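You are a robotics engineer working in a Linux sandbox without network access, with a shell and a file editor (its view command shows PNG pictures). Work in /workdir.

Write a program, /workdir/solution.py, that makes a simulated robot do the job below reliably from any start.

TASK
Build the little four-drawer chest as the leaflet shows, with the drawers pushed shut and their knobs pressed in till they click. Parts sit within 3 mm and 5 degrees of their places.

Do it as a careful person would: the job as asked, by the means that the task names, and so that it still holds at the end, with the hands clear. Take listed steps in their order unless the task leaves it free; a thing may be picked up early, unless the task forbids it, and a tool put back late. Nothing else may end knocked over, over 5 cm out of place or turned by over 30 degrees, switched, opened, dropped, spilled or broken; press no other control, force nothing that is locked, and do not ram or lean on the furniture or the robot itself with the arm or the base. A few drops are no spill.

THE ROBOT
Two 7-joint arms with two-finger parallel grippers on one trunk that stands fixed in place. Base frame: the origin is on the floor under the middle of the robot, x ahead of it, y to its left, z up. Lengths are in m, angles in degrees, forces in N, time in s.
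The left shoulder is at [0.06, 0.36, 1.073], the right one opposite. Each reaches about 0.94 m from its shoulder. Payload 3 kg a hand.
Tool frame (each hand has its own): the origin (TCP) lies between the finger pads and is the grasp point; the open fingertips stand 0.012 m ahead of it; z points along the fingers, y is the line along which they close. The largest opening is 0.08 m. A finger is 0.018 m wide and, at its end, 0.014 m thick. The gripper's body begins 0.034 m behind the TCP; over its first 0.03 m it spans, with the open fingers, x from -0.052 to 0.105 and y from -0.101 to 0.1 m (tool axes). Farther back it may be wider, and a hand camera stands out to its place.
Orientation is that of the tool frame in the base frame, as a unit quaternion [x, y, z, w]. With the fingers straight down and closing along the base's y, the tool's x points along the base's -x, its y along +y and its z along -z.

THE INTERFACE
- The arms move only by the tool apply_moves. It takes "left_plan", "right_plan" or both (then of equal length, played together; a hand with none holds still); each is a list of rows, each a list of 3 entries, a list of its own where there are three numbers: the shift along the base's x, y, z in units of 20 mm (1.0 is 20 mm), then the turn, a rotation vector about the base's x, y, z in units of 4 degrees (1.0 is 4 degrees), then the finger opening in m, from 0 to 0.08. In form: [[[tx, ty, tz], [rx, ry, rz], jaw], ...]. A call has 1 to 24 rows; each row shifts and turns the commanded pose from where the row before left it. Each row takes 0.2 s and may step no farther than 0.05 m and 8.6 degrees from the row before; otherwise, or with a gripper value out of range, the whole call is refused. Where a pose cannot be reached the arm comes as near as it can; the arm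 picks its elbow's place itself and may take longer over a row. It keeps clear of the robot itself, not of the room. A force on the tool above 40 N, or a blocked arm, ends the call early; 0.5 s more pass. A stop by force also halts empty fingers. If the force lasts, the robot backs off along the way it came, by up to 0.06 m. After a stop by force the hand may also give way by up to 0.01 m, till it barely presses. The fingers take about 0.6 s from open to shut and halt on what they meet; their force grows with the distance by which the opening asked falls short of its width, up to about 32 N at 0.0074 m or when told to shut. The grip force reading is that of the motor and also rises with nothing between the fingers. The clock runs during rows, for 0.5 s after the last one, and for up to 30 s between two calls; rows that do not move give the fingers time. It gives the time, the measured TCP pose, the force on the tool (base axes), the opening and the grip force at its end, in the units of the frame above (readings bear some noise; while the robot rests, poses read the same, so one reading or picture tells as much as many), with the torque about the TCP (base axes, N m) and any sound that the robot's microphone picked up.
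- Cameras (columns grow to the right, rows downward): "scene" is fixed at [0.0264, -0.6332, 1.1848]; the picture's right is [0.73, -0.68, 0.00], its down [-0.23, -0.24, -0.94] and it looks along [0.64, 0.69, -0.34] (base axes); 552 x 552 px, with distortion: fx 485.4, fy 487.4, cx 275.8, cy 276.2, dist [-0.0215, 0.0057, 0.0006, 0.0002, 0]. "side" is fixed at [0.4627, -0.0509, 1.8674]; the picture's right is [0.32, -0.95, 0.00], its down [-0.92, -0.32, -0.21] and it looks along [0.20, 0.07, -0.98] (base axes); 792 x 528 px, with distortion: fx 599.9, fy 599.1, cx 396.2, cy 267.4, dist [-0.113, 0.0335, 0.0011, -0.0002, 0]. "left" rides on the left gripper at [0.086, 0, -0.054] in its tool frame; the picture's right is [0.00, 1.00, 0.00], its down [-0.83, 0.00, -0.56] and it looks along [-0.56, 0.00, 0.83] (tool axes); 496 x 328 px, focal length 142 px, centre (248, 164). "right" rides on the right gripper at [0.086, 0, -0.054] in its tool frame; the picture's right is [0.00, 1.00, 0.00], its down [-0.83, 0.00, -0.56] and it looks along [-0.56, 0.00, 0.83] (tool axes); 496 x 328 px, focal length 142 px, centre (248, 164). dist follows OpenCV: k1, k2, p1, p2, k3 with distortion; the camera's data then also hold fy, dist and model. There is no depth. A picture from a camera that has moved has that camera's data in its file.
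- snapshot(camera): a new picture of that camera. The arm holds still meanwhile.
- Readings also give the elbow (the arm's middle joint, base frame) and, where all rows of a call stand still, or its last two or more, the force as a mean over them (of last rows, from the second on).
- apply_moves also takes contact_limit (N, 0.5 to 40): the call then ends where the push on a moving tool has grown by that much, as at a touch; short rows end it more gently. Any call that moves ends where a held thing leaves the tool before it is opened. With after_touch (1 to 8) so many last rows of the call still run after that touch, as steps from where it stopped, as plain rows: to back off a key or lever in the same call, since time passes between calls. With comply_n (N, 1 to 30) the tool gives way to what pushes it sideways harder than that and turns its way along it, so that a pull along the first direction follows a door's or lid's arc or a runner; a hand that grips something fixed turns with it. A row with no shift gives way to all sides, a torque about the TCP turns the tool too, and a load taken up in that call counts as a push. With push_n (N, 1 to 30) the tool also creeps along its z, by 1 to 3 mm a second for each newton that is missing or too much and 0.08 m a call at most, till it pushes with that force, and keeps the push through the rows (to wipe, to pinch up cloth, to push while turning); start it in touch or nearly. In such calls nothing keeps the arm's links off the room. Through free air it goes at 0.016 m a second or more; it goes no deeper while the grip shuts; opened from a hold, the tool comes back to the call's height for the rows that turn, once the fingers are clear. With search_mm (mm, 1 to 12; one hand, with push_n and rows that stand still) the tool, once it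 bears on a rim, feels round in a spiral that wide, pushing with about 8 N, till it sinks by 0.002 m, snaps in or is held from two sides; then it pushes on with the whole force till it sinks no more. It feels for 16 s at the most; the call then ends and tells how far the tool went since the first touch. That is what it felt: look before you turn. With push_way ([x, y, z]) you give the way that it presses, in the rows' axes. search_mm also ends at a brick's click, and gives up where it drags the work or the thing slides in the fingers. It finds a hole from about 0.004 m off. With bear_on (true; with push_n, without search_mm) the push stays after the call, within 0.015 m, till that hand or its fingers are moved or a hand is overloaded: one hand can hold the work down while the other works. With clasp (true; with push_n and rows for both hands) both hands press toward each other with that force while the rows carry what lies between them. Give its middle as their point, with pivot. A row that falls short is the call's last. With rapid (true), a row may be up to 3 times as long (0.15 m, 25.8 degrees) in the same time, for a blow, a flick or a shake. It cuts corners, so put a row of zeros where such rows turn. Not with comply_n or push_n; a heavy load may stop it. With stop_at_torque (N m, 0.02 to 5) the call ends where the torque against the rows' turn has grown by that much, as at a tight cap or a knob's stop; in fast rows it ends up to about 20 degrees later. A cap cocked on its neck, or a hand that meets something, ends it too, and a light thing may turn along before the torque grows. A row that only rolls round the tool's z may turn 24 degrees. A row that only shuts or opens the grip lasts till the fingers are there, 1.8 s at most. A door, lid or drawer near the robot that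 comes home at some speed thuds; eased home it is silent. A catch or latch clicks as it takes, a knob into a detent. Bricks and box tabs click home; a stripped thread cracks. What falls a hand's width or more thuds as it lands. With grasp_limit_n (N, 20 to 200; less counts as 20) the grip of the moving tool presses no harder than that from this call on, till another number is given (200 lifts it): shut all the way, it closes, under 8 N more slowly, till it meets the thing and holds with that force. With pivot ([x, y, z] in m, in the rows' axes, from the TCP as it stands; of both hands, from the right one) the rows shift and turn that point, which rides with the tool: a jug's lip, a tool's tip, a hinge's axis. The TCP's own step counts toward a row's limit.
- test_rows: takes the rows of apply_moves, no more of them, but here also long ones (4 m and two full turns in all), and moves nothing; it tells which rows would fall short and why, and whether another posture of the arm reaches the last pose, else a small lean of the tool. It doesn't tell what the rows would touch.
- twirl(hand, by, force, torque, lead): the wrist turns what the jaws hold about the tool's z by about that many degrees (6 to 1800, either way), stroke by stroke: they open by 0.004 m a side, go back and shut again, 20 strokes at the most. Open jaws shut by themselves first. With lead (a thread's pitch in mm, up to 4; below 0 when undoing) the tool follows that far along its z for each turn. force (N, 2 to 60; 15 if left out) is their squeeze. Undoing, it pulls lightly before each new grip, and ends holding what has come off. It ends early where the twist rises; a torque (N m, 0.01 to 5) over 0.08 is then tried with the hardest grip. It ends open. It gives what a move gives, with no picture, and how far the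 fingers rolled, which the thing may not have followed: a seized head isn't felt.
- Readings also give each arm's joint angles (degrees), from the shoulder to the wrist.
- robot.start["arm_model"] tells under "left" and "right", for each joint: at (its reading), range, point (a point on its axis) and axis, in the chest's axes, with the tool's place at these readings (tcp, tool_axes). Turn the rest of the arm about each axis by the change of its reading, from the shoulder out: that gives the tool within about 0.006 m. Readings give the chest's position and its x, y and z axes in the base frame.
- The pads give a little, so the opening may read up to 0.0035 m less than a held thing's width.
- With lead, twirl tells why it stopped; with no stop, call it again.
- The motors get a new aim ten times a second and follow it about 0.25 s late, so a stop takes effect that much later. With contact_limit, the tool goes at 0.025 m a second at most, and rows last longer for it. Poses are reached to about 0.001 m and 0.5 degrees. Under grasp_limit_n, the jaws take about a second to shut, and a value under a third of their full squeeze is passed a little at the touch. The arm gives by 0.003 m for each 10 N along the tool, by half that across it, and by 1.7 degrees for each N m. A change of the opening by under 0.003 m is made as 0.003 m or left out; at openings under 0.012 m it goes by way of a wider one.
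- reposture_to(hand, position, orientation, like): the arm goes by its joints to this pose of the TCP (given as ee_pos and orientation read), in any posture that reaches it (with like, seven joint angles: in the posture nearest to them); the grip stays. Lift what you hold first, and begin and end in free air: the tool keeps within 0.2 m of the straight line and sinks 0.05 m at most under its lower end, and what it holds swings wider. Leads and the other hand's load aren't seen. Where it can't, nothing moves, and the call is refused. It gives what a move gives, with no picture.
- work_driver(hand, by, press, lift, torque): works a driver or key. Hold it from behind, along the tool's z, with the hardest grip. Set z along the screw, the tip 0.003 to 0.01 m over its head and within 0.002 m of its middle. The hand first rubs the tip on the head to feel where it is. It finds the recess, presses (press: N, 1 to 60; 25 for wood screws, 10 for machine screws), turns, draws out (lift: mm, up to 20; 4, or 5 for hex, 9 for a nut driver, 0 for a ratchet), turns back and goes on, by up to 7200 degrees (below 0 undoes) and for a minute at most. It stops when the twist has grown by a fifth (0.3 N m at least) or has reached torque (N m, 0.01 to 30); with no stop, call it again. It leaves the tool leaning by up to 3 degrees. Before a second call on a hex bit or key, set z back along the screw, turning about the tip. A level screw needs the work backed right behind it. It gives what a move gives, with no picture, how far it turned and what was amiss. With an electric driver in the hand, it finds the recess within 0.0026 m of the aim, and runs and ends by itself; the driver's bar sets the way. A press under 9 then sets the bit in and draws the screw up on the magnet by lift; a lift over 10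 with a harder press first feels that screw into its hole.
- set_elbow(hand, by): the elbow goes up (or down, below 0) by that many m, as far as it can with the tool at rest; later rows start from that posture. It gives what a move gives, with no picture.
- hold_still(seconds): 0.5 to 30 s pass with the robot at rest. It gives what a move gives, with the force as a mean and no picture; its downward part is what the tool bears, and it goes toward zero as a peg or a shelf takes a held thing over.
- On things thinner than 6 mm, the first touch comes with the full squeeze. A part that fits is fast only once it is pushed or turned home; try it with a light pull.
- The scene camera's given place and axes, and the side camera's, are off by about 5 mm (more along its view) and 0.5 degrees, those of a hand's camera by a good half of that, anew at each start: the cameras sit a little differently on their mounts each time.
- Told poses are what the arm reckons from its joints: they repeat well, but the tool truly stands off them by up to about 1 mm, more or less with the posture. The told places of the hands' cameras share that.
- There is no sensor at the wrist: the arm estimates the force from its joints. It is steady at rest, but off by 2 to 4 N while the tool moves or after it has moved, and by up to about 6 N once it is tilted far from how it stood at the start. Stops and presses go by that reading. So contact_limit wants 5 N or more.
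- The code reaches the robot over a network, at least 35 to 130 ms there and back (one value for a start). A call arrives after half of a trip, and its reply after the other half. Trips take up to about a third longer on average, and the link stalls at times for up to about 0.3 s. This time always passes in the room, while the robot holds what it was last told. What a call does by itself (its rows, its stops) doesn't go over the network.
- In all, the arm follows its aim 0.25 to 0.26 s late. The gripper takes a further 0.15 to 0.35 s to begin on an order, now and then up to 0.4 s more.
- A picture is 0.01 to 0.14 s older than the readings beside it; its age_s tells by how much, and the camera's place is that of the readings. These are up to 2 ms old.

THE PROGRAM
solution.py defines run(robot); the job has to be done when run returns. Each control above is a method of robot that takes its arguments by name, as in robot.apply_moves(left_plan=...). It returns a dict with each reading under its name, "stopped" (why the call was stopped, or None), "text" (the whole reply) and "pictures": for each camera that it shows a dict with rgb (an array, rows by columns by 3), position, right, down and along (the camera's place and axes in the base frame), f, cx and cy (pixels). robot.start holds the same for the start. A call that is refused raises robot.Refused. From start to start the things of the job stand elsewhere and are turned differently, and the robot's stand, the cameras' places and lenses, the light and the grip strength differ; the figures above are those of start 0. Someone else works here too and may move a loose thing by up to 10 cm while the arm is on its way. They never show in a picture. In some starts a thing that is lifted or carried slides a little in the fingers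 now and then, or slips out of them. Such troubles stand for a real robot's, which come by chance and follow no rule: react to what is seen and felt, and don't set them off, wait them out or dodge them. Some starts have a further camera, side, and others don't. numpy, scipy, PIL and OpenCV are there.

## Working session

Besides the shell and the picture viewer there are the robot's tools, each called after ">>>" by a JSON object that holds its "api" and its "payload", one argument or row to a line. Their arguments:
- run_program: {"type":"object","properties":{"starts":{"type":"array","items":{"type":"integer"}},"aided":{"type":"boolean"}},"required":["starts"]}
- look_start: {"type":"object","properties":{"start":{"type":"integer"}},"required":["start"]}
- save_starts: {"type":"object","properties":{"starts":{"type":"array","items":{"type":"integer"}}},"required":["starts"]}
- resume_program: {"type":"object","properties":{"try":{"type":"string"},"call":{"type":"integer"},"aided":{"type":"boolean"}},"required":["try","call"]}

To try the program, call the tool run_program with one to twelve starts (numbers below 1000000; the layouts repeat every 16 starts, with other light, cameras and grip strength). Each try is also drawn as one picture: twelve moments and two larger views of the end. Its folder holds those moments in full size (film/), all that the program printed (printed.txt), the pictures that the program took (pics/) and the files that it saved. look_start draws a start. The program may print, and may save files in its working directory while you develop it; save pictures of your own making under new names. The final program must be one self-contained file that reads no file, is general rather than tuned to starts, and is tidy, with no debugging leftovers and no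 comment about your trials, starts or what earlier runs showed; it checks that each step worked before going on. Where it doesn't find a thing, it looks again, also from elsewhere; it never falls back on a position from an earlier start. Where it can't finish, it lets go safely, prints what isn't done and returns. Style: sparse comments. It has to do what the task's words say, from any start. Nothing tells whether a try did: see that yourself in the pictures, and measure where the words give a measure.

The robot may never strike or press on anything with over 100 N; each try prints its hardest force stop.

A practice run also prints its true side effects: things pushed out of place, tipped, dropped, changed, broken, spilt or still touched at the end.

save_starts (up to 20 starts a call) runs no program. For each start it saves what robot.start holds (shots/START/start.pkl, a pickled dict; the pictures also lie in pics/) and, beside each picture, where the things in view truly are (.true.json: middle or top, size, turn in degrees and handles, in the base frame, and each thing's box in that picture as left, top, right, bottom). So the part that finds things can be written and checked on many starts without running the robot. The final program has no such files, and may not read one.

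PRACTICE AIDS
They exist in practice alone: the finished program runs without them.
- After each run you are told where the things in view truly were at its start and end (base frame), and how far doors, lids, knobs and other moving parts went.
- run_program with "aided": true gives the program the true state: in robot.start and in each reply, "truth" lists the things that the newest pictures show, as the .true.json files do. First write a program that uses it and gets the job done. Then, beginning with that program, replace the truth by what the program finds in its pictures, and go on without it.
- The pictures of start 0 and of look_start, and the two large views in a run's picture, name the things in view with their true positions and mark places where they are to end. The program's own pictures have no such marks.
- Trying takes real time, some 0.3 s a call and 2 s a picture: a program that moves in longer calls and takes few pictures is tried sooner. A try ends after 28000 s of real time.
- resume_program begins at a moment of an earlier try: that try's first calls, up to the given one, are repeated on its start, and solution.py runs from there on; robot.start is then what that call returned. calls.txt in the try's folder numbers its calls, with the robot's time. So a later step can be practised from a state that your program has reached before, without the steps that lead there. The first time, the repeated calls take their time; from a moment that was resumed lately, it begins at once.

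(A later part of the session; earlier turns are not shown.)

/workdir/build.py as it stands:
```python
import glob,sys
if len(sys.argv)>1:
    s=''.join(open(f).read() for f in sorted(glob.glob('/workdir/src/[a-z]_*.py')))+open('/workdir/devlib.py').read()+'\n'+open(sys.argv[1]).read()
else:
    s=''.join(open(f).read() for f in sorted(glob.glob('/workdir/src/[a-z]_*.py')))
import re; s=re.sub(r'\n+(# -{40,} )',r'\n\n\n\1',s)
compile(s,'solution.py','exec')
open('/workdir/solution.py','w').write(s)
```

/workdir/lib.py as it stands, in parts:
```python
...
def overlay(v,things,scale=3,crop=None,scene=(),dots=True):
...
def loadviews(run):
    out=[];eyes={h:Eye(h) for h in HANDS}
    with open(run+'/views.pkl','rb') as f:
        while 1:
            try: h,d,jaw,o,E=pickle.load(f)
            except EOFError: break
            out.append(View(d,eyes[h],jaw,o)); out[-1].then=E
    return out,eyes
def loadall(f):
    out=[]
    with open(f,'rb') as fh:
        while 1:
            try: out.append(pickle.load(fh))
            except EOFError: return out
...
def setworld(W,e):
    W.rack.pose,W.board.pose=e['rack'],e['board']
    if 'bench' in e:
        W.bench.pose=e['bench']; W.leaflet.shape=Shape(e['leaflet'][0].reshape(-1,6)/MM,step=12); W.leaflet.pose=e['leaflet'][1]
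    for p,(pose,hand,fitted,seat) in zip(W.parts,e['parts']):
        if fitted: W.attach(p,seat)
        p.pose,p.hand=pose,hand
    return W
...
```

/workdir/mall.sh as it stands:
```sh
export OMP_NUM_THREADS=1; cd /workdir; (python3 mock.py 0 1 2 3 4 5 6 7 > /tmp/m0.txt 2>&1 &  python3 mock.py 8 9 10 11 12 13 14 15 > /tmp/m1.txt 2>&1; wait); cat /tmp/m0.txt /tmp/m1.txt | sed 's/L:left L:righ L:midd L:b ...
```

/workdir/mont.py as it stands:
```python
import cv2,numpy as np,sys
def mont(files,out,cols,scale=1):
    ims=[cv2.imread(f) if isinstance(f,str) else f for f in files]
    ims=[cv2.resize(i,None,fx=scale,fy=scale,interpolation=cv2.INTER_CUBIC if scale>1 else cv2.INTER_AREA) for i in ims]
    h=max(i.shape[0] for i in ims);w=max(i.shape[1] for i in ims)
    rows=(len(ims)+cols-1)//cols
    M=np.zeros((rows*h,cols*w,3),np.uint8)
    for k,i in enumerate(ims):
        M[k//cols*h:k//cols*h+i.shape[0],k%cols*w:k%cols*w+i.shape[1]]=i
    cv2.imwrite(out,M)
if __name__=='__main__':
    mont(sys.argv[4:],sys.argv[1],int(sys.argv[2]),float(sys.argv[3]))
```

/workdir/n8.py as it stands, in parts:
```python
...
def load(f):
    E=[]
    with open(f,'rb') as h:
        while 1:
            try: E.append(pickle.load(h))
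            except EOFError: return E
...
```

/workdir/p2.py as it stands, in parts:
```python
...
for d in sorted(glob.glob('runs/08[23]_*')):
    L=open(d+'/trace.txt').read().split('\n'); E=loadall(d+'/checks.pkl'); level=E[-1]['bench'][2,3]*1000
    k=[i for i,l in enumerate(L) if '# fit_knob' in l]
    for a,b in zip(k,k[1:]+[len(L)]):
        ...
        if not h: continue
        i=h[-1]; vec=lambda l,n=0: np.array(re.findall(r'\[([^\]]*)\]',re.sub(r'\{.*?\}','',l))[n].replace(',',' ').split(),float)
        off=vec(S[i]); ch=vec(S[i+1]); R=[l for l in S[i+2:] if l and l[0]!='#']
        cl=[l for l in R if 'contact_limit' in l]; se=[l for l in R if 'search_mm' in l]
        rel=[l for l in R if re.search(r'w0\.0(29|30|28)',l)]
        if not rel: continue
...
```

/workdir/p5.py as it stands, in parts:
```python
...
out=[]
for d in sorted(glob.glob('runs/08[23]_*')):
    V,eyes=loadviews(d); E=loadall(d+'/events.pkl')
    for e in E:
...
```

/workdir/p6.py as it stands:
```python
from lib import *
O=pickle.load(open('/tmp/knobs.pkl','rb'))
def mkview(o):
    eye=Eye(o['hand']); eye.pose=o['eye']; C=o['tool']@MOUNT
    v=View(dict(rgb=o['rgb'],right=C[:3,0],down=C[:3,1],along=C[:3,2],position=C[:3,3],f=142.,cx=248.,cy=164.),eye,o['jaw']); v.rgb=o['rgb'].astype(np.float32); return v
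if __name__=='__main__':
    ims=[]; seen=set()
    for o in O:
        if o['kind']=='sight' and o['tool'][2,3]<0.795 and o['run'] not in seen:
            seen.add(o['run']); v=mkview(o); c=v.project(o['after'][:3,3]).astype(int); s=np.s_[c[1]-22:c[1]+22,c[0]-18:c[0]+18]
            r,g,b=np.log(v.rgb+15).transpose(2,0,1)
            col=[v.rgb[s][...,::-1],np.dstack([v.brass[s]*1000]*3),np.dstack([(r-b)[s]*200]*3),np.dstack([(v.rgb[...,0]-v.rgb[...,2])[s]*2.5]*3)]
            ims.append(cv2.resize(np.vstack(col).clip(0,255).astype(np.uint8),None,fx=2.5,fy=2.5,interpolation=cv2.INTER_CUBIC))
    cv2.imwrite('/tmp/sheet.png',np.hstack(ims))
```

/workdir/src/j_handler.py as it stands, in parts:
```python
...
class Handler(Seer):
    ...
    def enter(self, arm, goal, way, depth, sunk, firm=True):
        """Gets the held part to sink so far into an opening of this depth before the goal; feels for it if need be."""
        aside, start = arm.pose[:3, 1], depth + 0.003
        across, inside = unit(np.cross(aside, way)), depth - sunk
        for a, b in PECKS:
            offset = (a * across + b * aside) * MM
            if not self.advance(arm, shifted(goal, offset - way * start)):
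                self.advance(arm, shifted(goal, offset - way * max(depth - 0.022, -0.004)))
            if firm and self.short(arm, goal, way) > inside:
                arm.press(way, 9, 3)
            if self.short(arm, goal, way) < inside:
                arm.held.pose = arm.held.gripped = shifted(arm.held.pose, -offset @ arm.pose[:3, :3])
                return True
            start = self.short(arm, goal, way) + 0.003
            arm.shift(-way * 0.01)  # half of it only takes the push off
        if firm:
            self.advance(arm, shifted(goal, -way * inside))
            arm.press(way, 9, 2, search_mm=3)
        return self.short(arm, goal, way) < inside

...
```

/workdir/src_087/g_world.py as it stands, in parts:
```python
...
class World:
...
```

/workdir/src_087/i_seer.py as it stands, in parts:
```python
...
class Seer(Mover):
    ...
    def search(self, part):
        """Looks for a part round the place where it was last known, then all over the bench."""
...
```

```bash
cd /workdir && export OMP_NUM_THREADS=1 && cat > p9.py <<'E'
"""collects the last front view of each knob insertion"""
from lib import *
import re
out=[]
for d in sorted(glob.glob('runs/08[23]_*')):
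    V,eyes=loadviews(d); E=loadall(d+'/events.pkl'); L=open(d+'/trace.txt').read().split('\n')
    k=[i for i,l in enumerate(L) if '# fit_knob' in l]
    for idx,(a,b) in enumerate(zip(k,k[1:]+[len(L)])):
        S=L[a:b]; h=[i for i,l in enumerate(S) if l.startswith('# held') and 'knob' in l and 'plinth' in S[i+1]]
        vec=lambda l,n=0: np.array(re.findall(r'\[([^\]]*)\]',re.sub(r'\{.*?\}','',l))[n].replace(',',' ').split(),float)
        R=[l for l in S[h[-1]+2:] if l and l[0]!='#']; cl=[l for l in R if 'contact_limit' in l]; se=[l for l in R if 'search_mm' in l]; rel=[l for l in R if re.search(r'w0\.0(29|30|28)',l)]
        views=[]
        for i in h:
            n=int(S[i].split()[2][1:]); e=[e for e in E if e['n']==n and e['i']==0][-1]; v=V[n]
            views.append(dict(rgb=v.rgb.astype(np.float16),tool=v.tool,eye=e['eye'],hand=v.eye.hand,jaw=v.jaw,e=e))
        out.append(dict(run=d[-3:],idx=idx,views=views,p0=vec(cl[0]),p1=vec(rel[1]),yaw=vec(cl[0],1)[2],went=vec(se[0],3)*1000 if se and 'went' in se[0] else None))
pickle.dump(out,open('/tmp/fronts.pkl','wb'))
E
python3 p9.py; cat > p10.py <<'E'
from p6 import *
F=pickle.load(open('/tmp/fronts.pkl','rb'))
W=World(); setworld(W,F[0]['views'][0]['e'])
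def world(o):
    for p,(pose,hand,fitted,seat) in zip(W.parts,o['e']['parts']): p.pose,p.hand,p.fitted,p.seat=pose,hand,fitted,seat
    W.rack.pose,W.board.pose=o['e']['rack'],o['e']['board']; return W
if __name__=='__main__':
    ims=[]
    for f in F:
        if (f['run'],f['idx']) in (('104',1),('109',1),('110',1),('117',0),('108',3),('121',1)):
            o=f['views'][-1]; v=mkview(o); world(o)
            ims.append(overlay(v,[W.chest]+W.drawers+[k for k in W.knobs if k.hand],3,(148,348,30,240))[::-1,::-1])
    cv2.imwrite('/tmp/sheet.png',np.vstack([np.hstack(ims[:3]),np.hstack(ims[3:])]))
E
python3 p10.py
```

```text
(no output)
```

View /tmp/sheet.png

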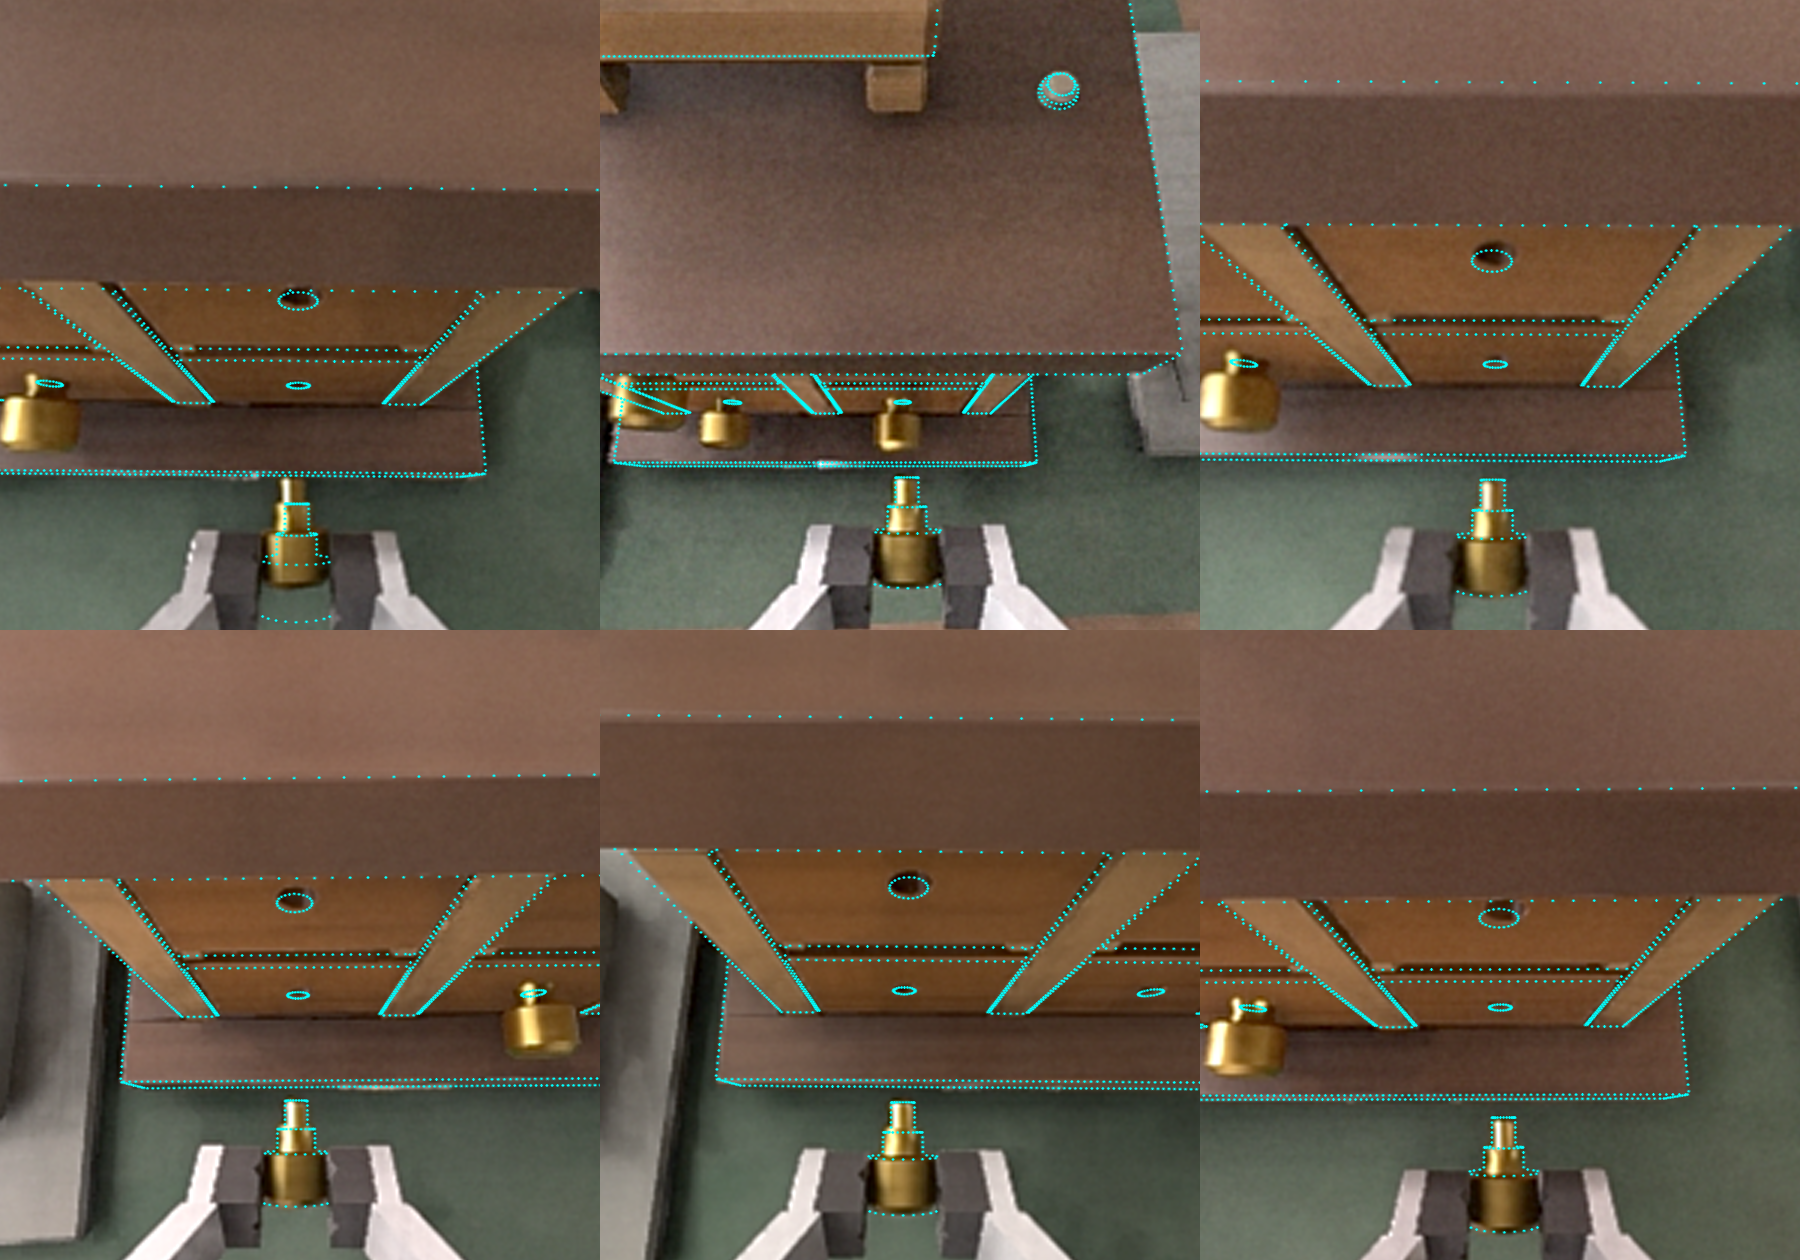

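```bash
cd /workdir && export OMP_NUM_THREADS=1 && (time sh mall.sh) 2>&1 | tail -40
```

```text
== 0 stroke(39) PANELS L:dowe L:dowe L:top H R:draw R:draw R:draw R:draw down H R:draw KNOBS down H R:knob | sim 679 real 16
== 1 station(100 8 20) 8.7s R:dowe* down stroke(27) R:left R:righ R:midd R:back R:dowe R:dowe R:top hold(-65 45 t30) R:draw* R:draw down hold(-65 45 t30) R:draw* R:draw down hold(-65 45 t30) R:draw* R:draw down hold(-65 45 t30) R:draw* R:knob R:knob down hold(-65 45 t30) R:knob** R:knob down hold(-65 45 t30) R:knob R:knob down hold(-65 45 t30) R:knob** | sim 921 real 62
== 2 R:dowe down R:dowe down stroke(38) L:left* L:righ L:midd L:back L:dowe R:dowe L:top H R:draw R:draw R:draw R:draw down H R:draw* KNOBS down H R:knob | sim 757 real 19
== 3 R:dowe down stroke(36) stroke(13) PANELS L:dowe L:dowe L:top H R:draw* R:draw R:draw R:draw down H R:draw* KNOBS* | sim 680 real 17
== 4 R:dowe down stroke(46) PANELS R:dowe L:dowe L:top H R:draw R:draw R:draw* R:draw down H R:draw R:knob R:knob R:knob down H R:knob R:knob down H R:knob | sim 780 real 18
== 5 L:dowe down L:dowe down stroke(51) PANELS L:dowe L:dowe L:top H R:draw R:draw R:draw R:draw down H R:draw R:knob R:knob R:knob* R:knob down H R:knob | sim 758 real 19
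== 6 stroke(12) PANELS L:dowe L:dowe L:top H R:draw* R:draw R:draw R:draw down H R:draw* R:knob R:knob R:knob* R:knob down H R:knob* | sim 673 real 14
== 7 L:dowe down stroke(11) PANELS L:dowe L:dowe L:top H R:draw* R:draw R:draw R:draw down H R:draw KNOBS* | sim 661 real 20
== 8 L:dowe down R:dowe down stroke(11) stroke(8) PANELS L:dowe R:dowe L:top H R:draw* R:draw R:draw R:draw down H R:draw* KNOBS down H R:knob* | sim 762 real 23
== 9 R:dowe down stroke(20) stroke(12) PANELS L:dowe L:dowe down L:dowe L:top H R:draw R:draw R:draw R:draw down H R:draw KNOBS* | sim 701 real 26
== 10 L:dowe down stroke(24) PANELS L:dowe L:dowe down L:dowe L:top H R:draw R:draw R:draw R:draw down H R:draw KNOBS* | sim 682 real 24
== 11 L:dowe down stroke(21) stroke(13) L:left* L:righ L:midd L:back L:dowe L:dowe L:top H R:draw* R:draw R:draw R:draw down H R:draw KNOBS* | sim 686 real 27
== 12 L:dowe down stroke(19) L:left L:righ L:midd R:back L:dowe L:dowe L:top H R:draw* R:draw R:draw down H R:draw R:draw down H R:draw R:knob R:knob* R:knob down H R:knob R:knob down H R:knob | sim 839 real 24
== 13 L:dowe down R:dowe down stroke(33) PANELS L:dowe R:dowe L:top H R:draw R:draw R:draw R:draw down H R:draw KNOBS* | sim 718 real 17
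== 14 R:dowe down R:dowe down stroke(10) PANELS L:dowe R:dowe L:top H R:draw R:draw R:draw* R:draw down H R:draw R:knob R:knob R:knob down H R:knob R:knob down H R:knob* | sim 802 real 17
== 15 R:dowe down R:dowe down stroke(12) stroke(5) PANELS R:dowe R:dowe L:top H R:draw* R:draw R:draw R:draw R:knob R:knob* R:knob down H R:knob* R:knob down H R:knob* | sim 783 real 20

real	3m6.135s
user	5m59.498s
sys	0m0.188s
```

```bash
cd /workdir && python3 build.py && rm -rf src_088 && cp -r src src_088 && cp solution.py solution_088.py.txt && wc solution.py && awk 'length>120' solution.py | wc -l && python3 unused.py; diff solution_087.py.txt solution.py; python3 -c "import ast;ast.parse(open('/workdir/solution.py').read())"
```

```text
  2421  15410 124744 solution.py
0
local joined kept 205
local joined kept 206
def run 2415
1632a1633,1635
> # For a panel that stands close beside another: barely open, or only by the rim that stands out.
> CRAMPED_GRIPS = [grip._replace(aside=aside * MM) for z, aside in ((93, 0), (93, 2), (93, -2), (101, 0), (109.5, 0))
>                  for grip in grips((0, 0, z), (90, -90), (0,), 21, 12)]
1858c1861,1863
<         return -1.8 * MM < self.short(arm, goal, -UP) < 2.4 * MM or self.seen_in(arm, seat)
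---
>         # Seen edge on, the panel may seem to hang lower in the fingers than it does.
>         as_seen, as_taken = self.short(arm, goal, -UP), between(goal @ arm.grip_used.pose, arm.pose)[2]
>         return as_seen < 2.4 * MM and max(as_seen, as_taken) > -1.8 * MM or self.seen_in(arm, seat)
2217,2218c2222,2223
<         self.fit_from_above(panel, itertools.product(PANEL_GRIPS + END_GRIPS, [panel.seat]), 0.008, insert,
<                             leaning(corner, 7, 5), 0.022 if panel.shape is LEFT_SIDE else -0.022)
---
>         self.fit_from_above(panel, itertools.product(PANEL_GRIPS + END_GRIPS + CRAMPED_GRIPS, [panel.seat]), 0.008,
>                             insert, leaning(corner, 7, 5), 0.022 if panel.shape is LEFT_SIDE else -0.022)
```

>>> {"api": "run_program", "payload": {
  "starts": [146,147,148,149,150,151,152,153,154,155]
}}

```text
start 146: the program ran to its end; ended at 955 s after 704 calls; force stops 0; side effects: none; picture: runs/088_start146/film.png
truly, at the start (base frame, m): chest plinth middle [0.829, 0.03, 0.751], turned 175.0 degrees; left side panel middle [0.638, 0.412, 0.801], turned -90.0 degrees; right side panel middle [0.638, 0.288, 0.801], turned -90.0 degrees; middle panel middle [0.635, 0.35, 0.801], turned -90.0 degrees; back panel middle [0.65, 0.21, 0.797], turned 0.0 degrees; dowel middle [0.656, 0.157, 0.755], turned 144.0 degrees; dowel middle [0.676, 0.13, 0.755], turned 128.0 degrees; chest top middle [0.815, 0.331, 0.768], turned 74.0 degrees; small drawer middle [0.782, -0.121, 0.771], turned -90.0 degrees; small drawer middle [0.782, -0.194, 0.771], turned -90.0 degrees; small drawer middle [0.782, -0.267, 0.771], turned -90.0 degrees; small drawer middle [0.782, -0.34, 0.771], turned -90.0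 degrees; drawer knob middle [0.656, -0.12, 0.758], turned -90.0 degrees; drawer knob middle [0.656, -0.193, 0.758], turned -90.0 degrees; drawer knob middle [0.656, -0.266, 0.758], turned -90.0 degrees; drawer knob middle [0.656, -0.339, 0.758], turned -90.0 degrees
truly, at the end (base frame, m): chest plinth middle [0.684, 0.065, 0.751], turned -90.0 degrees; left side panel middle [0.687, 0.129, 0.806], turned -90.0 degrees; right side panel middle [0.687, 0.0, 0.806], turned -90.0 degrees; middle panel middle [0.681, 0.065, 0.806], turned -90.0 degrees; back panel middle [0.732, 0.065, 0.81], turned -90.0 degrees; dowel middle [0.684, -0.003, 0.859], turned 146.0 degrees; dowel middle [0.684, 0.132, 0.859], turned -58.0 degrees; chest top middle [0.683, 0.065, 0.877], turned 90.0 degrees; small drawer middle [0.682, 0.031, 0.835], turned -90.0 degrees; small drawer middle [0.682, 0.098, 0.784], turned -90.0 degrees; small drawer middle [0.682, 0.03, 0.784], turned -90.0 degrees; small drawer middle [0.682, 0.099, 0.835], turned -90.0 degrees; drawer knob middle [0.629, 0.099, 0.784], turned -90.0 degrees; drawer knob middle [0.63, 0.031, 0.784], turned -90.0 degrees; drawer knob middle [0.629, 0.03, 0.835], turned -90.0 degrees; drawer knob middle [0.629, 0.099, 0.835], turned -90.0 degrees

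start 147: the program ran to its end; ended at 920 s after 638 calls; force stops 0; side effects: none; picture: runs/088_start147/film.png
truly, at the start (base frame, m): chest plinth middle [0.875, 0.051, 0.751], turned -179.0 degrees; left side panel middle [0.688, 0.412, 0.801], turned -90.0 degrees; right side panel middle [0.688, 0.288, 0.801], turned -90.0 degrees; middle panel middle [0.685, 0.35, 0.801], turned -90.0 degrees; back panel middle [0.7, 0.21, 0.797], turned 0.0 degrees; dowel middle [0.785, 0.235, 0.764], turned 38.0 degrees; dowel middle [0.724, 0.146, 0.755], turned 115.0 degrees; chest top middle [0.833, 0.362, 0.768], turned 88.0 degrees; small drawer middle [0.832, -0.121, 0.771], turned -90.0 degrees; small drawer middle [0.832, -0.194, 0.771], turned -90.0 degrees; small drawer middle [0.832, -0.267, 0.771], turned -90.0 degrees; small drawer middle [0.832, -0.34, 0.771], turned -90.0 degrees; drawer knob middle [0.706, -0.12, 0.758], turned -90.0 degrees; drawer knob middle [0.706, -0.193, 0.758], turned -90.0 degrees; drawer knob middle [0.706, -0.266, 0.758], turned -90.0 degrees; drawer knob middle [0.706, -0.339, 0.758], turned -90.0 degrees
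truly, at the end (base frame, m): chest plinth middle [0.735, 0.063, 0.751], turned -91.0 degrees; left side panel middle [0.738, 0.127, 0.806], turned -91.0 degrees; right side panel middle [0.737, -0.001, 0.806], turned -91.0 degrees; middle panel middle [0.731, 0.063, 0.806], turned -91.0 degrees; back panel middle [0.782, 0.063, 0.81], turned -91.0 degrees; dowel middle [0.734, -0.004, 0.859], turned -80.0 degrees; dowel middle [0.736, 0.13, 0.859], turned 114.0 degrees; chest top middle [0.735, 0.063, 0.877], turned 89.0 degrees; small drawer middle [0.732, 0.029, 0.835], turned -91.0 degrees; small drawer middle [0.732, 0.096, 0.784], turned -91.0 degrees; small drawer middle [0.732, 0.029, 0.784], turned -91.0 degrees; small drawer middle [0.732, 0.096, 0.835], turned -90.0 degrees; drawer knob middle [0.68, 0.097, 0.784], turned -91.0 degrees; drawer knob middle [0.68, 0.03, 0.784], turned -91.0 degrees; drawer knob middle [0.68, 0.03, 0.835], turned -91.0 degrees; drawer knob middle [0.679, 0.097, 0.835], turned -90.0 degrees

start 148: the program ran to its end; ended at 975 s after 708 calls; force stops 0; side effects: none; picture: runs/088_start148/film.png
truly, at the start (base frame, m): chest plinth middle [0.758, -0.007, 0.751], turned 84.0 degrees; left side panel middle [0.634, 0.356, 0.801], turned -89.0 degrees; right side panel middle [0.635, 0.232, 0.801], turned -89.0 degrees; middle panel middle [0.632, 0.294, 0.801], turned -89.0 degrees; back panel middle [0.648, 0.154, 0.797], turned 1.0 degrees; dowel middle [0.642, 0.033, 0.755], turned -110.0 degrees; dowel middle [0.752, 0.129, 0.764], turned -27.0 degrees; chest top middle [0.796, 0.301, 0.768], turned -89.0 degrees; small drawer middle [0.782, -0.171, 0.771], turned -90.0 degrees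; small drawer middle [0.782, -0.244, 0.771], turned -90.0 degrees; small drawer middle [0.782, -0.317, 0.771], turned -90.0 degrees; small drawer middle [0.782, -0.39, 0.771], turned -90.0 degrees; drawer knob middle [0.656, -0.17, 0.758], turned -90.0 degrees; drawer knob middle [0.656, -0.243, 0.758], turned -90.0 degrees; drawer knob middle [0.656, -0.316, 0.758], turned -90.0 degrees; drawer knob middle [0.656, -0.389, 0.758], turned -90.0 degrees
truly, at the end (base frame, m): chest plinth middle [0.68, 0.005, 0.751], turned -89.0 degrees; left side panel middle [0.681, 0.07, 0.806], turned -89.0 degrees; right side panel middle [0.684, -0.059, 0.806], turned -89.0 degrees; middle panel middle [0.676, 0.005, 0.806], turned -89.0 degrees; back panel middle [0.727, 0.007, 0.81], turned -89.0 degrees; dowel middle [0.678, 0.073, 0.859], turned 80.0 degrees; chest top middle [0.68, 0.006, 0.877], turned -89.0 degrees; small drawer middle [0.677, -0.029, 0.835], turned -89.0 degrees; small drawer middle [0.676, 0.039, 0.784], turned -89.0 degrees; small drawer middle [0.678, -0.028, 0.784], turned -89.0 degrees; small drawer middle [0.677, 0.039, 0.835], turned -89.0 degrees; drawer knob middle [0.626, -0.03, 0.784], turned -89.0 degrees; drawer knob middle [0.624, 0.038, 0.784], turned -89.0 degrees; drawer knob middle [0.625, -0.03, 0.835], turned -89.0 degrees; drawer knob middle [0.624, 0.038, 0.835], turned -89.0 degrees; net curtain middle [0.451, 0.578, 1.41], its own corners [[0.343, 0.59, 0.91], [0.541, 0.585, 0.904], [0.563, 0.579, 1.905], [0.36, 0.578, 1.912]], 1% lying open

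start 149: the program ran to its end; ended at 956 s after 710 calls; force stops 0; side effects: none; picture: runs/088_start149/film.png
truly, at the start (base frame, m): chest plinth middle [0.808, 0.084, 0.751], turned 84.0 degrees; left side panel middle [0.627, 0.455, 0.801], turned -92.0 degrees; right side panel middle [0.623, 0.331, 0.801], turned -92.0 degrees; middle panel middle [0.622, 0.393, 0.801], turned -92.0 degrees; back panel middle [0.632, 0.252, 0.797], turned -2.0 degrees; dowel middle [0.626, 0.1, 0.755], turned -5.0 degrees; dowel middle [0.638, 0.125, 0.755], turned -8.0 degrees; chest top middle [0.824, 0.4, 0.768], turned 60.0 degrees; small drawer middle [0.782, -0.071, 0.771], turned -90.0 degrees; small drawer middle [0.782, -0.144, 0.771], turned -90.0 degrees; small drawer middle [0.782, -0.217, 0.771], turned -90.0 degrees; small drawer middle [0.782, -0.29, 0.771], turned -90.0 degrees; drawer knob middle [0.656, -0.07, 0.758], turned -90.0 degrees; drawer knob middle [0.656, -0.143, 0.758], turned -90.0 degrees; drawer knob middle [0.656, -0.216, 0.758], turned -90.0 degrees; drawer knob middle [0.656, -0.289, 0.758], turned -90.0 degrees
truly, at the end (base frame, m): chest plinth middle [0.678, 0.107, 0.751], turned -89.0 degrees; left side panel middle [0.68, 0.171, 0.806], turned -89.0 degrees; right side panel middle [0.682, 0.043, 0.806], turned -89.0 degrees; middle panel middle [0.674, 0.106, 0.806], turned -89.0 degrees; back panel middle [0.725, 0.108, 0.81], turned -89.0 degrees; dowel middle [0.677, 0.174, 0.859], turned 172.0 degrees; chest top middle [0.677, 0.107, 0.877], turned 91.0 degrees; small drawer middle [0.676, 0.073, 0.835], turned -89.0 degrees; small drawer middle [0.675, 0.141, 0.784], turned -89.0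 degrees; small drawer middle [0.676, 0.073, 0.784], turned -89.0 degrees; small drawer middle [0.675, 0.141, 0.835], turned -89.0 degrees; drawer knob middle [0.622, 0.14, 0.835], turned -89.0 degrees; drawer knob middle [0.622, 0.14, 0.784], turned -89.0 degrees; drawer knob middle [0.623, 0.072, 0.784], turned -89.0 degrees; drawer knob middle [0.623, 0.072, 0.835], turned -89.0 degrees; net curtain middle [0.451, 0.678, 1.41], its own corners [[0.343, 0.69, 0.91], [0.541, 0.685, 0.904], [0.563, 0.679, 1.905], [0.36, 0.678, 1.912]], 1% lying open
trouble: the plinth is not where it was

start 150: the program ran to its end; ended at 1144 s after 847 calls; force stops 0; side effects: none; picture: runs/088_start150/film.png
truly, at the start (base frame, m): chest plinth middle [0.777, 0.035, 0.751], turned -88.0 degrees; left side panel middle [0.638, 0.412, 0.801], turned -90.0 degrees; right side panel middle [0.638, 0.288, 0.801], turned -90.0 degrees; middle panel middle [0.635, 0.35, 0.801], turned -90.0 degrees; back panel middle [0.65, 0.21, 0.797], turned 0.0 degrees; dowel middle [0.822, 0.157, 0.755], turned 92.0 degrees; dowel middle [0.741, 0.236, 0.764], turned -79.0 degrees; chest top middle [0.824, 0.368, 0.768], turned -4.0 degrees; small drawer middle [0.777, -0.12, 0.771], turned -88.0 degrees; small drawer middle [0.779, -0.193, 0.771], turned -88.0 degrees; small drawer middle [0.781, -0.266, 0.771], turned -88.0 degrees; small drawer middle [0.783, -0.339, 0.771], turned -88.0 degrees; drawer knob middle [0.651, -0.123, 0.758], turned -88.0 degrees; drawer knob middle [0.653, -0.196, 0.758], turned -88.0 degrees; drawer knob middle [0.655, -0.269, 0.758], turned -88.0 degrees; drawer knob middle [0.657, -0.342, 0.758], turned -88.0 degrees
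truly, at the end (base frame, m): chest plinth middle [0.689, 0.062, 0.751], turned -91.0 degrees; left side panel middle [0.693, 0.126, 0.806], turned -91.0 degrees; right side panel middle [0.691, -0.002, 0.806], turned -91.0 degrees; middle panel middle [0.685, 0.062, 0.806], turned -91.0 degrees; back panel middle [0.736, 0.061, 0.81], turned -91.0 degrees; dowel middle [0.688, -0.005, 0.859], turned 3.0 degrees; dowel middle [0.69, 0.129, 0.859], turned -170.0 degrees; chest top middle [0.689, 0.062, 0.877], turned 89.0 degrees; small drawer middle [0.686, 0.028, 0.835], turned -91.0 degrees; small drawer middle [0.687, 0.096, 0.784], turned -91.0 degrees; small drawer middle [0.686, 0.028, 0.784], turned -91.0 degrees; small drawer middle [0.687, 0.095, 0.835], turned -90.0 degrees; drawer knob middle [0.634, 0.097, 0.784], turned -91.0 degrees; drawer knob middle [0.633, 0.029, 0.784], turned -91.0 degrees; drawer knob middle [0.633, 0.029, 0.835], turned -91.0 degrees; drawer knob middle [0.634, 0.096, 0.835], turned -90.0 degrees
trouble: the drawer does not go into its opening

start 151: the program ran to its end; ended at 1918 s after 5421 calls; force stops 0; side effects: none; picture: runs/088_start151/film.png
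truly, at the start (base frame, m): chest plinth middle [0.825, 0.044, 0.751], turned -88.0 degrees; left side panel middle [0.68, 0.422, 0.801], turned -90.0 degrees; right side panel middle [0.68, 0.298, 0.801], turned -90.0 degrees; middle panel middle [0.677, 0.36, 0.801], turned -90.0 degrees; back panel middle [0.692, 0.22, 0.797], turned 0.0 degrees; dowel middle [0.774, 0.16, 0.755], turned 43.0 degrees; dowel middle [0.686, 0.199, 0.764], turned -132.0 degrees; chest top middle [0.872, 0.327, 0.768], turned 174.0 degrees; small drawer middle [0.832, -0.121, 0.771], turned -90.0 degrees; small drawer middle [0.832, -0.194, 0.771], turned -90.0 degrees; small drawer middle [0.832, -0.267, 0.771], turned -90.0 degrees; small drawer middle [0.832, -0.34, 0.771], turned -90.0 degrees; drawer knob middle [0.706, -0.12, 0.758], turned -90.0 degrees; drawer knob middle [0.706, -0.193, 0.758], turned -90.0 degrees; drawer knob middle [0.706, -0.266, 0.758], turned -90.0 degrees; drawer knob middle [0.706, -0.339, 0.758], turned -90.0 degrees
truly, at the end (base frame, m): chest plinth middle [0.739, 0.062, 0.751], turned -89.0 degrees; left side panel middle [0.741, 0.126, 0.806], turned -89.0 degrees; right side panel middle [0.743, -0.002, 0.806], turned -89.0 degrees; middle panel middle [0.736, 0.061, 0.806], turned -89.0 degrees; back panel middle [0.786, 0.063, 0.81], turned -89.0 degrees; dowel middle [0.74, -0.005, 0.859], turned 153.0 degrees; dowel middle [0.737, 0.13, 0.859], turned 147.0 degrees; chest top middle [0.738, 0.062, 0.877], turned 91.0 degrees; small drawer middle [0.737, 0.028, 0.835], turned -89.0 degrees; small drawer middle [0.736, 0.096, 0.784], turned -89.0 degrees; small drawer middle [0.737, 0.028, 0.784], turned -89.0 degrees; small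 drawer middle [0.736, 0.096, 0.835], turned -89.0 degrees; drawer knob middle [0.684, 0.095, 0.784], turned -89.0 degrees; drawer knob middle [0.684, 0.027, 0.784], turned -89.0 degrees; drawer knob middle [0.684, 0.027, 0.835], turned -89.0 degrees; drawer knob middle [0.684, 0.095, 0.835], turned -89.0 degrees
trouble: the dowel slipped out of the fingers
trouble: the dowel is not where it was
trouble: no way to slide the plinth
trouble: the dowel slipped out of the fingers

start 152: the program ran to its end; ended at 1056 s after 815 calls; force stops 0; side effects: none; picture: runs/088_start152/film.png
truly, at the start (base frame, m): chest plinth middle [0.821, 0.041, 0.751], turned -98.0 degrees; left side panel middle [0.666, 0.411, 0.801], turned -87.0 degrees; right side panel middle [0.673, 0.287, 0.801], turned -87.0 degrees; middle panel middle [0.666, 0.349, 0.801], turned -87.0 degrees; back panel middle [0.689, 0.21, 0.797], turned 3.0 degrees; dowel middle [0.771, 0.176, 0.764], turned -115.0 degrees; dowel middle [0.691, 0.069, 0.755], turned -103.0 degrees; chest top middle [0.843, 0.35, 0.768], turned -11.0 degrees; small drawer middle [0.818, -0.12, 0.771], turned -89.0 degrees; small drawer middle [0.819, -0.193, 0.771], turned -89.0 degrees; small drawer middle [0.82, -0.266, 0.771], turned -89.0 degrees; small drawer middle [0.821, -0.339, 0.771], turned -89.0 degrees; drawer knob middle [0.692, -0.121, 0.758], turned -89.0 degrees; drawer knob middle [0.693, -0.194, 0.758], turned -89.0 degrees; drawer knob middle [0.694, -0.267, 0.758], turned -89.0 degrees; drawer knob middle [0.695, -0.34, 0.758], turned -89.0 degrees
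truly, at the end (base frame, m): chest plinth middle [0.739, 0.061, 0.751], turned -89.0 degrees; left side panel middle [0.741, 0.126, 0.806], turned -89.0 degrees; right side panel middle [0.744, -0.003, 0.806], turned -89.0 degrees; middle panel middle [0.736, 0.061, 0.806], turned -89.0 degrees; back panel middle [0.786, 0.062, 0.81], turned -89.0 degrees; dowel middle [0.741, -0.006, 0.859], turned 57.0 degrees; dowel middle [0.738, 0.128, 0.859], turned 80.0 degrees; chest top middle [0.739, 0.061, 0.877], turned -89.0 degrees; small drawer middle [0.738, 0.028, 0.835], turned -89.0 degrees; small drawer middle [0.736, 0.095, 0.784], turned -89.0 degrees; small drawer middle [0.738, 0.028, 0.784], turned -89.0 degrees; small drawer middle [0.736, 0.095, 0.835], turned -89.0 degrees; drawer knob middle [0.683, 0.094, 0.784], turned -89.0 degrees; drawer knob middle [0.685, 0.027, 0.784], turned -89.0 degrees; drawer knob middle [0.685, 0.027, 0.835], turned -89.0 degrees; drawer knob middle [0.684, 0.094, 0.835], turned -89.0 degrees

start 153: the program ran to its end; ended at 918 s after 684 calls; force stops 0; side effects: none; picture: runs/088_start153/film.png
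truly, at the start (base frame, m): chest plinth middle [0.828, 0.005, 0.751], turned 176.0 degrees; left side panel middle [0.695, 0.41, 0.801], turned -91.0 degrees; right side panel middle [0.693, 0.286, 0.801], turned -91.0 degrees; middle panel middle [0.691, 0.348, 0.801], turned -91.0 degrees; back panel middle [0.704, 0.208, 0.797], turned -1.0 degrees; dowel middle [0.79, 0.194, 0.764], turned 100.0 degrees; dowel middle [0.697, 0.024, 0.755], turned 153.0 degrees; chest top middle [0.864, 0.335, 0.768], turned -64.0 degrees; small drawer middle [0.832, -0.121, 0.771], turned -90.0 degrees; small drawer middle [0.832, -0.194, 0.771], turned -90.0 degrees; small drawer middle [0.832, -0.267, 0.771], turned -90.0 degrees; small drawer middle [0.832, -0.34, 0.771], turned -90.0 degrees; drawer knob middle [0.706, -0.12, 0.758], turned -90.0 degrees; drawer knob middle [0.706, -0.193, 0.758], turned -90.0 degrees; drawer knob middle [0.706, -0.266, 0.758], turned -90.0 degrees; drawer knob middle [0.706, -0.339, 0.758], turned -90.0 degrees
truly, at the end (base frame, m): chest plinth middle [0.737, 0.055, 0.751], turned -91.0 degrees; left side panel middle [0.741, 0.12, 0.806], turned -91.0 degrees; right side panel middle [0.739, -0.009, 0.806], turned -91.0 degrees; middle panel middle [0.734, 0.055, 0.806], turned -91.0 degrees; back panel middle [0.784, 0.055, 0.81], turned -91.0 degrees; dowel middle [0.736, -0.012, 0.859], turned 101.0 degrees; dowel middle [0.738, 0.123, 0.859], turned 146.0 degrees; chest top middle [0.737, 0.055, 0.877], turned -90.0 degrees; small drawer middle [0.734, 0.021, 0.835], turned -91.0 degrees; small drawer middle [0.735, 0.088, 0.784], turned -91.0 degrees; small drawer middle [0.734, 0.021, 0.784], turned -91.0 degrees;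 small drawer middle [0.735, 0.089, 0.835], turned -91.0 degrees; drawer knob middle [0.683, 0.09, 0.835], turned -91.0 degrees; drawer knob middle [0.683, 0.089, 0.784], turned -91.0 degrees; drawer knob middle [0.682, 0.022, 0.784], turned -91.0 degrees; drawer knob middle [0.682, 0.022, 0.835], turned -91.0 degrees

start 154: the program ran to its end; ended at 894 s after 660 calls; force stops 0; side effects: none; picture: runs/088_start154/film.png
truly, at the start (base frame, m): chest plinth middle [0.716, 0.089, 0.751], turned -8.0 degrees; left side panel middle [0.638, 0.462, 0.801], turned -90.0 degrees; right side panel middle [0.638, 0.338, 0.801], turned -90.0 degrees; middle panel middle [0.635, 0.4, 0.801], turned -90.0 degrees; back panel middle [0.65, 0.26, 0.797], turned 0.0 degrees; dowel middle [0.628, 0.207, 0.755], turned 138.0 degrees; dowel middle [0.733, 0.267, 0.764], turned 92.0 degrees; chest top middle [0.823, 0.345, 0.768], turned -179.0 degrees; small drawer middle [0.782, -0.071, 0.771], turned -90.0 degrees; small drawer middle [0.782, -0.144, 0.771], turned -90.0 degrees; small drawer middle [0.782, -0.217, 0.771], turned -90.0 degrees; small drawer middle [0.782, -0.29, 0.771], turned -90.0 degrees; drawer knob middle [0.656, -0.07, 0.758], turned -90.0 degrees; drawer knob middle [0.656, -0.143, 0.758], turned -90.0 degrees; drawer knob middle [0.656, -0.216, 0.758], turned -90.0 degrees; drawer knob middle [0.656, -0.289, 0.758], turned -90.0 degrees
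truly, at the end (base frame, m): chest plinth middle [0.683, 0.107, 0.751], turned -90.0 degrees; left side panel middle [0.687, 0.171, 0.806], turned -90.0 degrees; right side panel middle [0.686, 0.043, 0.806], turned -90.0 degrees; middle panel middle [0.68, 0.107, 0.806], turned -90.0 degrees; back panel middle [0.731, 0.107, 0.81], turned -90.0 degrees; dowel middle [0.683, 0.174, 0.859], turned 140.0 degrees; dowel middle [0.683, 0.04, 0.859], turned 33.0 degrees; chest top middle [0.683, 0.107, 0.877], turned -90.0 degrees; small drawer middle [0.681, 0.074, 0.835], turned -90.0 degrees; small drawer middle [0.681, 0.141, 0.784], turned -90.0 degrees; small drawer middle [0.681, 0.074, 0.784], turned -90.0 degrees; small drawer middle [0.681, 0.141, 0.835], turned -90.0 degrees; drawer knob middle [0.629, 0.141, 0.835], turned -90.0 degrees; drawer knob middle [0.628, 0.141, 0.784], turned -90.0 degrees; drawer knob middle [0.628, 0.074, 0.784], turned -90.0 degrees; drawer knob middle [0.628, 0.074, 0.835], turned -90.0 degrees

start 155: the program ran to its end; ended at 894 s after 679 calls; force stops 1, the hardest at 40 N; side effects: none; picture: runs/088_start155/film.png
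truly, at the start (base frame, m): chest plinth middle [0.853, 0.009, 0.751], turned 9.0 degrees; left side panel middle [0.673, 0.409, 0.801], turned -88.0 degrees; right side panel middle [0.678, 0.285, 0.801], turned -88.0 degrees; middle panel middle [0.673, 0.347, 0.801], turned -88.0 degrees; back panel middle [0.693, 0.207, 0.797], turned 2.0 degrees; dowel middle [0.721, 0.098, 0.755], turned 50.0 degrees; chest top middle [0.851, 0.328, 0.768], turned 109.0 degrees; small drawer middle [0.832, -0.121, 0.771], turned -90.0 degrees; small drawer middle [0.832, -0.194, 0.771], turned -90.0 degrees; small drawer middle [0.832, -0.267, 0.771], turned -90.0 degrees; small drawer middle [0.832, -0.34, 0.771], turned -90.0 degrees; drawer knob middle [0.706, -0.12, 0.758], turned -90.0 degrees; drawer knob middle [0.706, -0.193, 0.758], turned -90.0 degrees; drawer knob middle [0.706, -0.266, 0.758], turned -90.0 degrees; drawer knob middle [0.706, -0.339, 0.758], turned -90.0 degrees; drawer board middle [0.785, -0.23, 0.746], turned -90.0 degrees
truly, at the end (base frame, m): chest plinth middle [0.734, 0.06, 0.751], turned -90.0 degrees; left side panel middle [0.738, 0.125, 0.806], turned -90.0 degrees; right side panel middle [0.737, -0.004, 0.806], turned -90.0 degrees; middle panel middle [0.731, 0.061, 0.806], turned -90.0 degrees; back panel middle [0.782, 0.06, 0.81], turned -90.0 degrees; dowel middle [0.734, 0.127, 0.859], turned 56.0 degrees; chest top middle [0.733, 0.059, 0.877], turned -90.0 degrees; small drawer middle [0.732, 0.026, 0.835], turned -90.0 degrees; small drawer middle [0.732, 0.094, 0.784], turned -90.0 degrees; small drawer middle [0.732, 0.028, 0.784], turned -90.0 degrees; small drawer middle [0.732, 0.094, 0.835], turned -90.0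 degrees; drawer knob middle [0.68, 0.095, 0.784], turned -90.0 degrees; drawer knob middle [0.68, 0.028, 0.784], turned -90.0 degrees; drawer knob middle [0.68, 0.026, 0.835], turned -90.0 degrees; drawer knob middle [0.679, 0.095, 0.835], turned -90.0 degrees; net curtain middle [0.501, 0.628, 1.41], its own corners [[0.393, 0.64, 0.91], [0.591, 0.635, 0.904], [0.613, 0.629, 1.905], [0.41, 0.628, 1.912]], 1% lying open
trouble: the dowel slipped out of the fingers
```

```bash
cd /workdir; for s in 146 147 148 149 150 151 152 153 154 155; do echo "== $s"; cat runs/088_start$s/printed.txt; done; ls runs/088_start151; head -5 runs/088_start151/calls.txt; awk '{print $0}' runs/088_start151/calls.txt | awk 'NR%200==0' | cut -c1-160
```

```text
== 146
== 147
== 148
== 149
trouble: the plinth is not where it was
== 150
trouble: the drawer does not go into its opening
== 151
trouble: the dowel slipped out of the fingers
trouble: the dowel is not where it was
trouble: no way to slide the plinth
trouble: the dowel slipped out of the fingers
== 152
== 153
== 154
== 155
trouble: the dowel slipped out of the fingers
calls.txt
film
film.png
pics
printed.txt
solution.py
1 0.6 s test_rows
2 3.4 s apply_moves
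3 3.5 s test_rows
4 3.6 s test_rows
5 3.7 s test_rows
200 239.2 s test_rows
400 300.8 s test_rows
600 334.9 s test_rows
800 368.0 s test_rows
1000 401.6 s test_rows
1200 436.3 s test_rows
1400 469.9 s test_rows
1600 502.8 s test_rows
1800 539.0 s test_rows
2000 572.2 s test_rows
2200 602.6 s test_rows
2400 635.8 s test_rows
2600 669.7 s test_rows
2800 709.5 s test_rows
3000 744.3 s test_rows
3200 778.3 s test_rows
3400 813.4 s test_rows
3600 846.7 s test_rows
3800 885.4 s test_rows
4000 920.7 s test_rows
4200 953.2 s test_rows
4400 986.0 s test_rows
4600 1021.1 s test_rows
4800 1082.9 s test_rows
5000 1340.4 s apply_moves
5200 1641.4 s apply_moves
5400 1900.0 s test_rows
```

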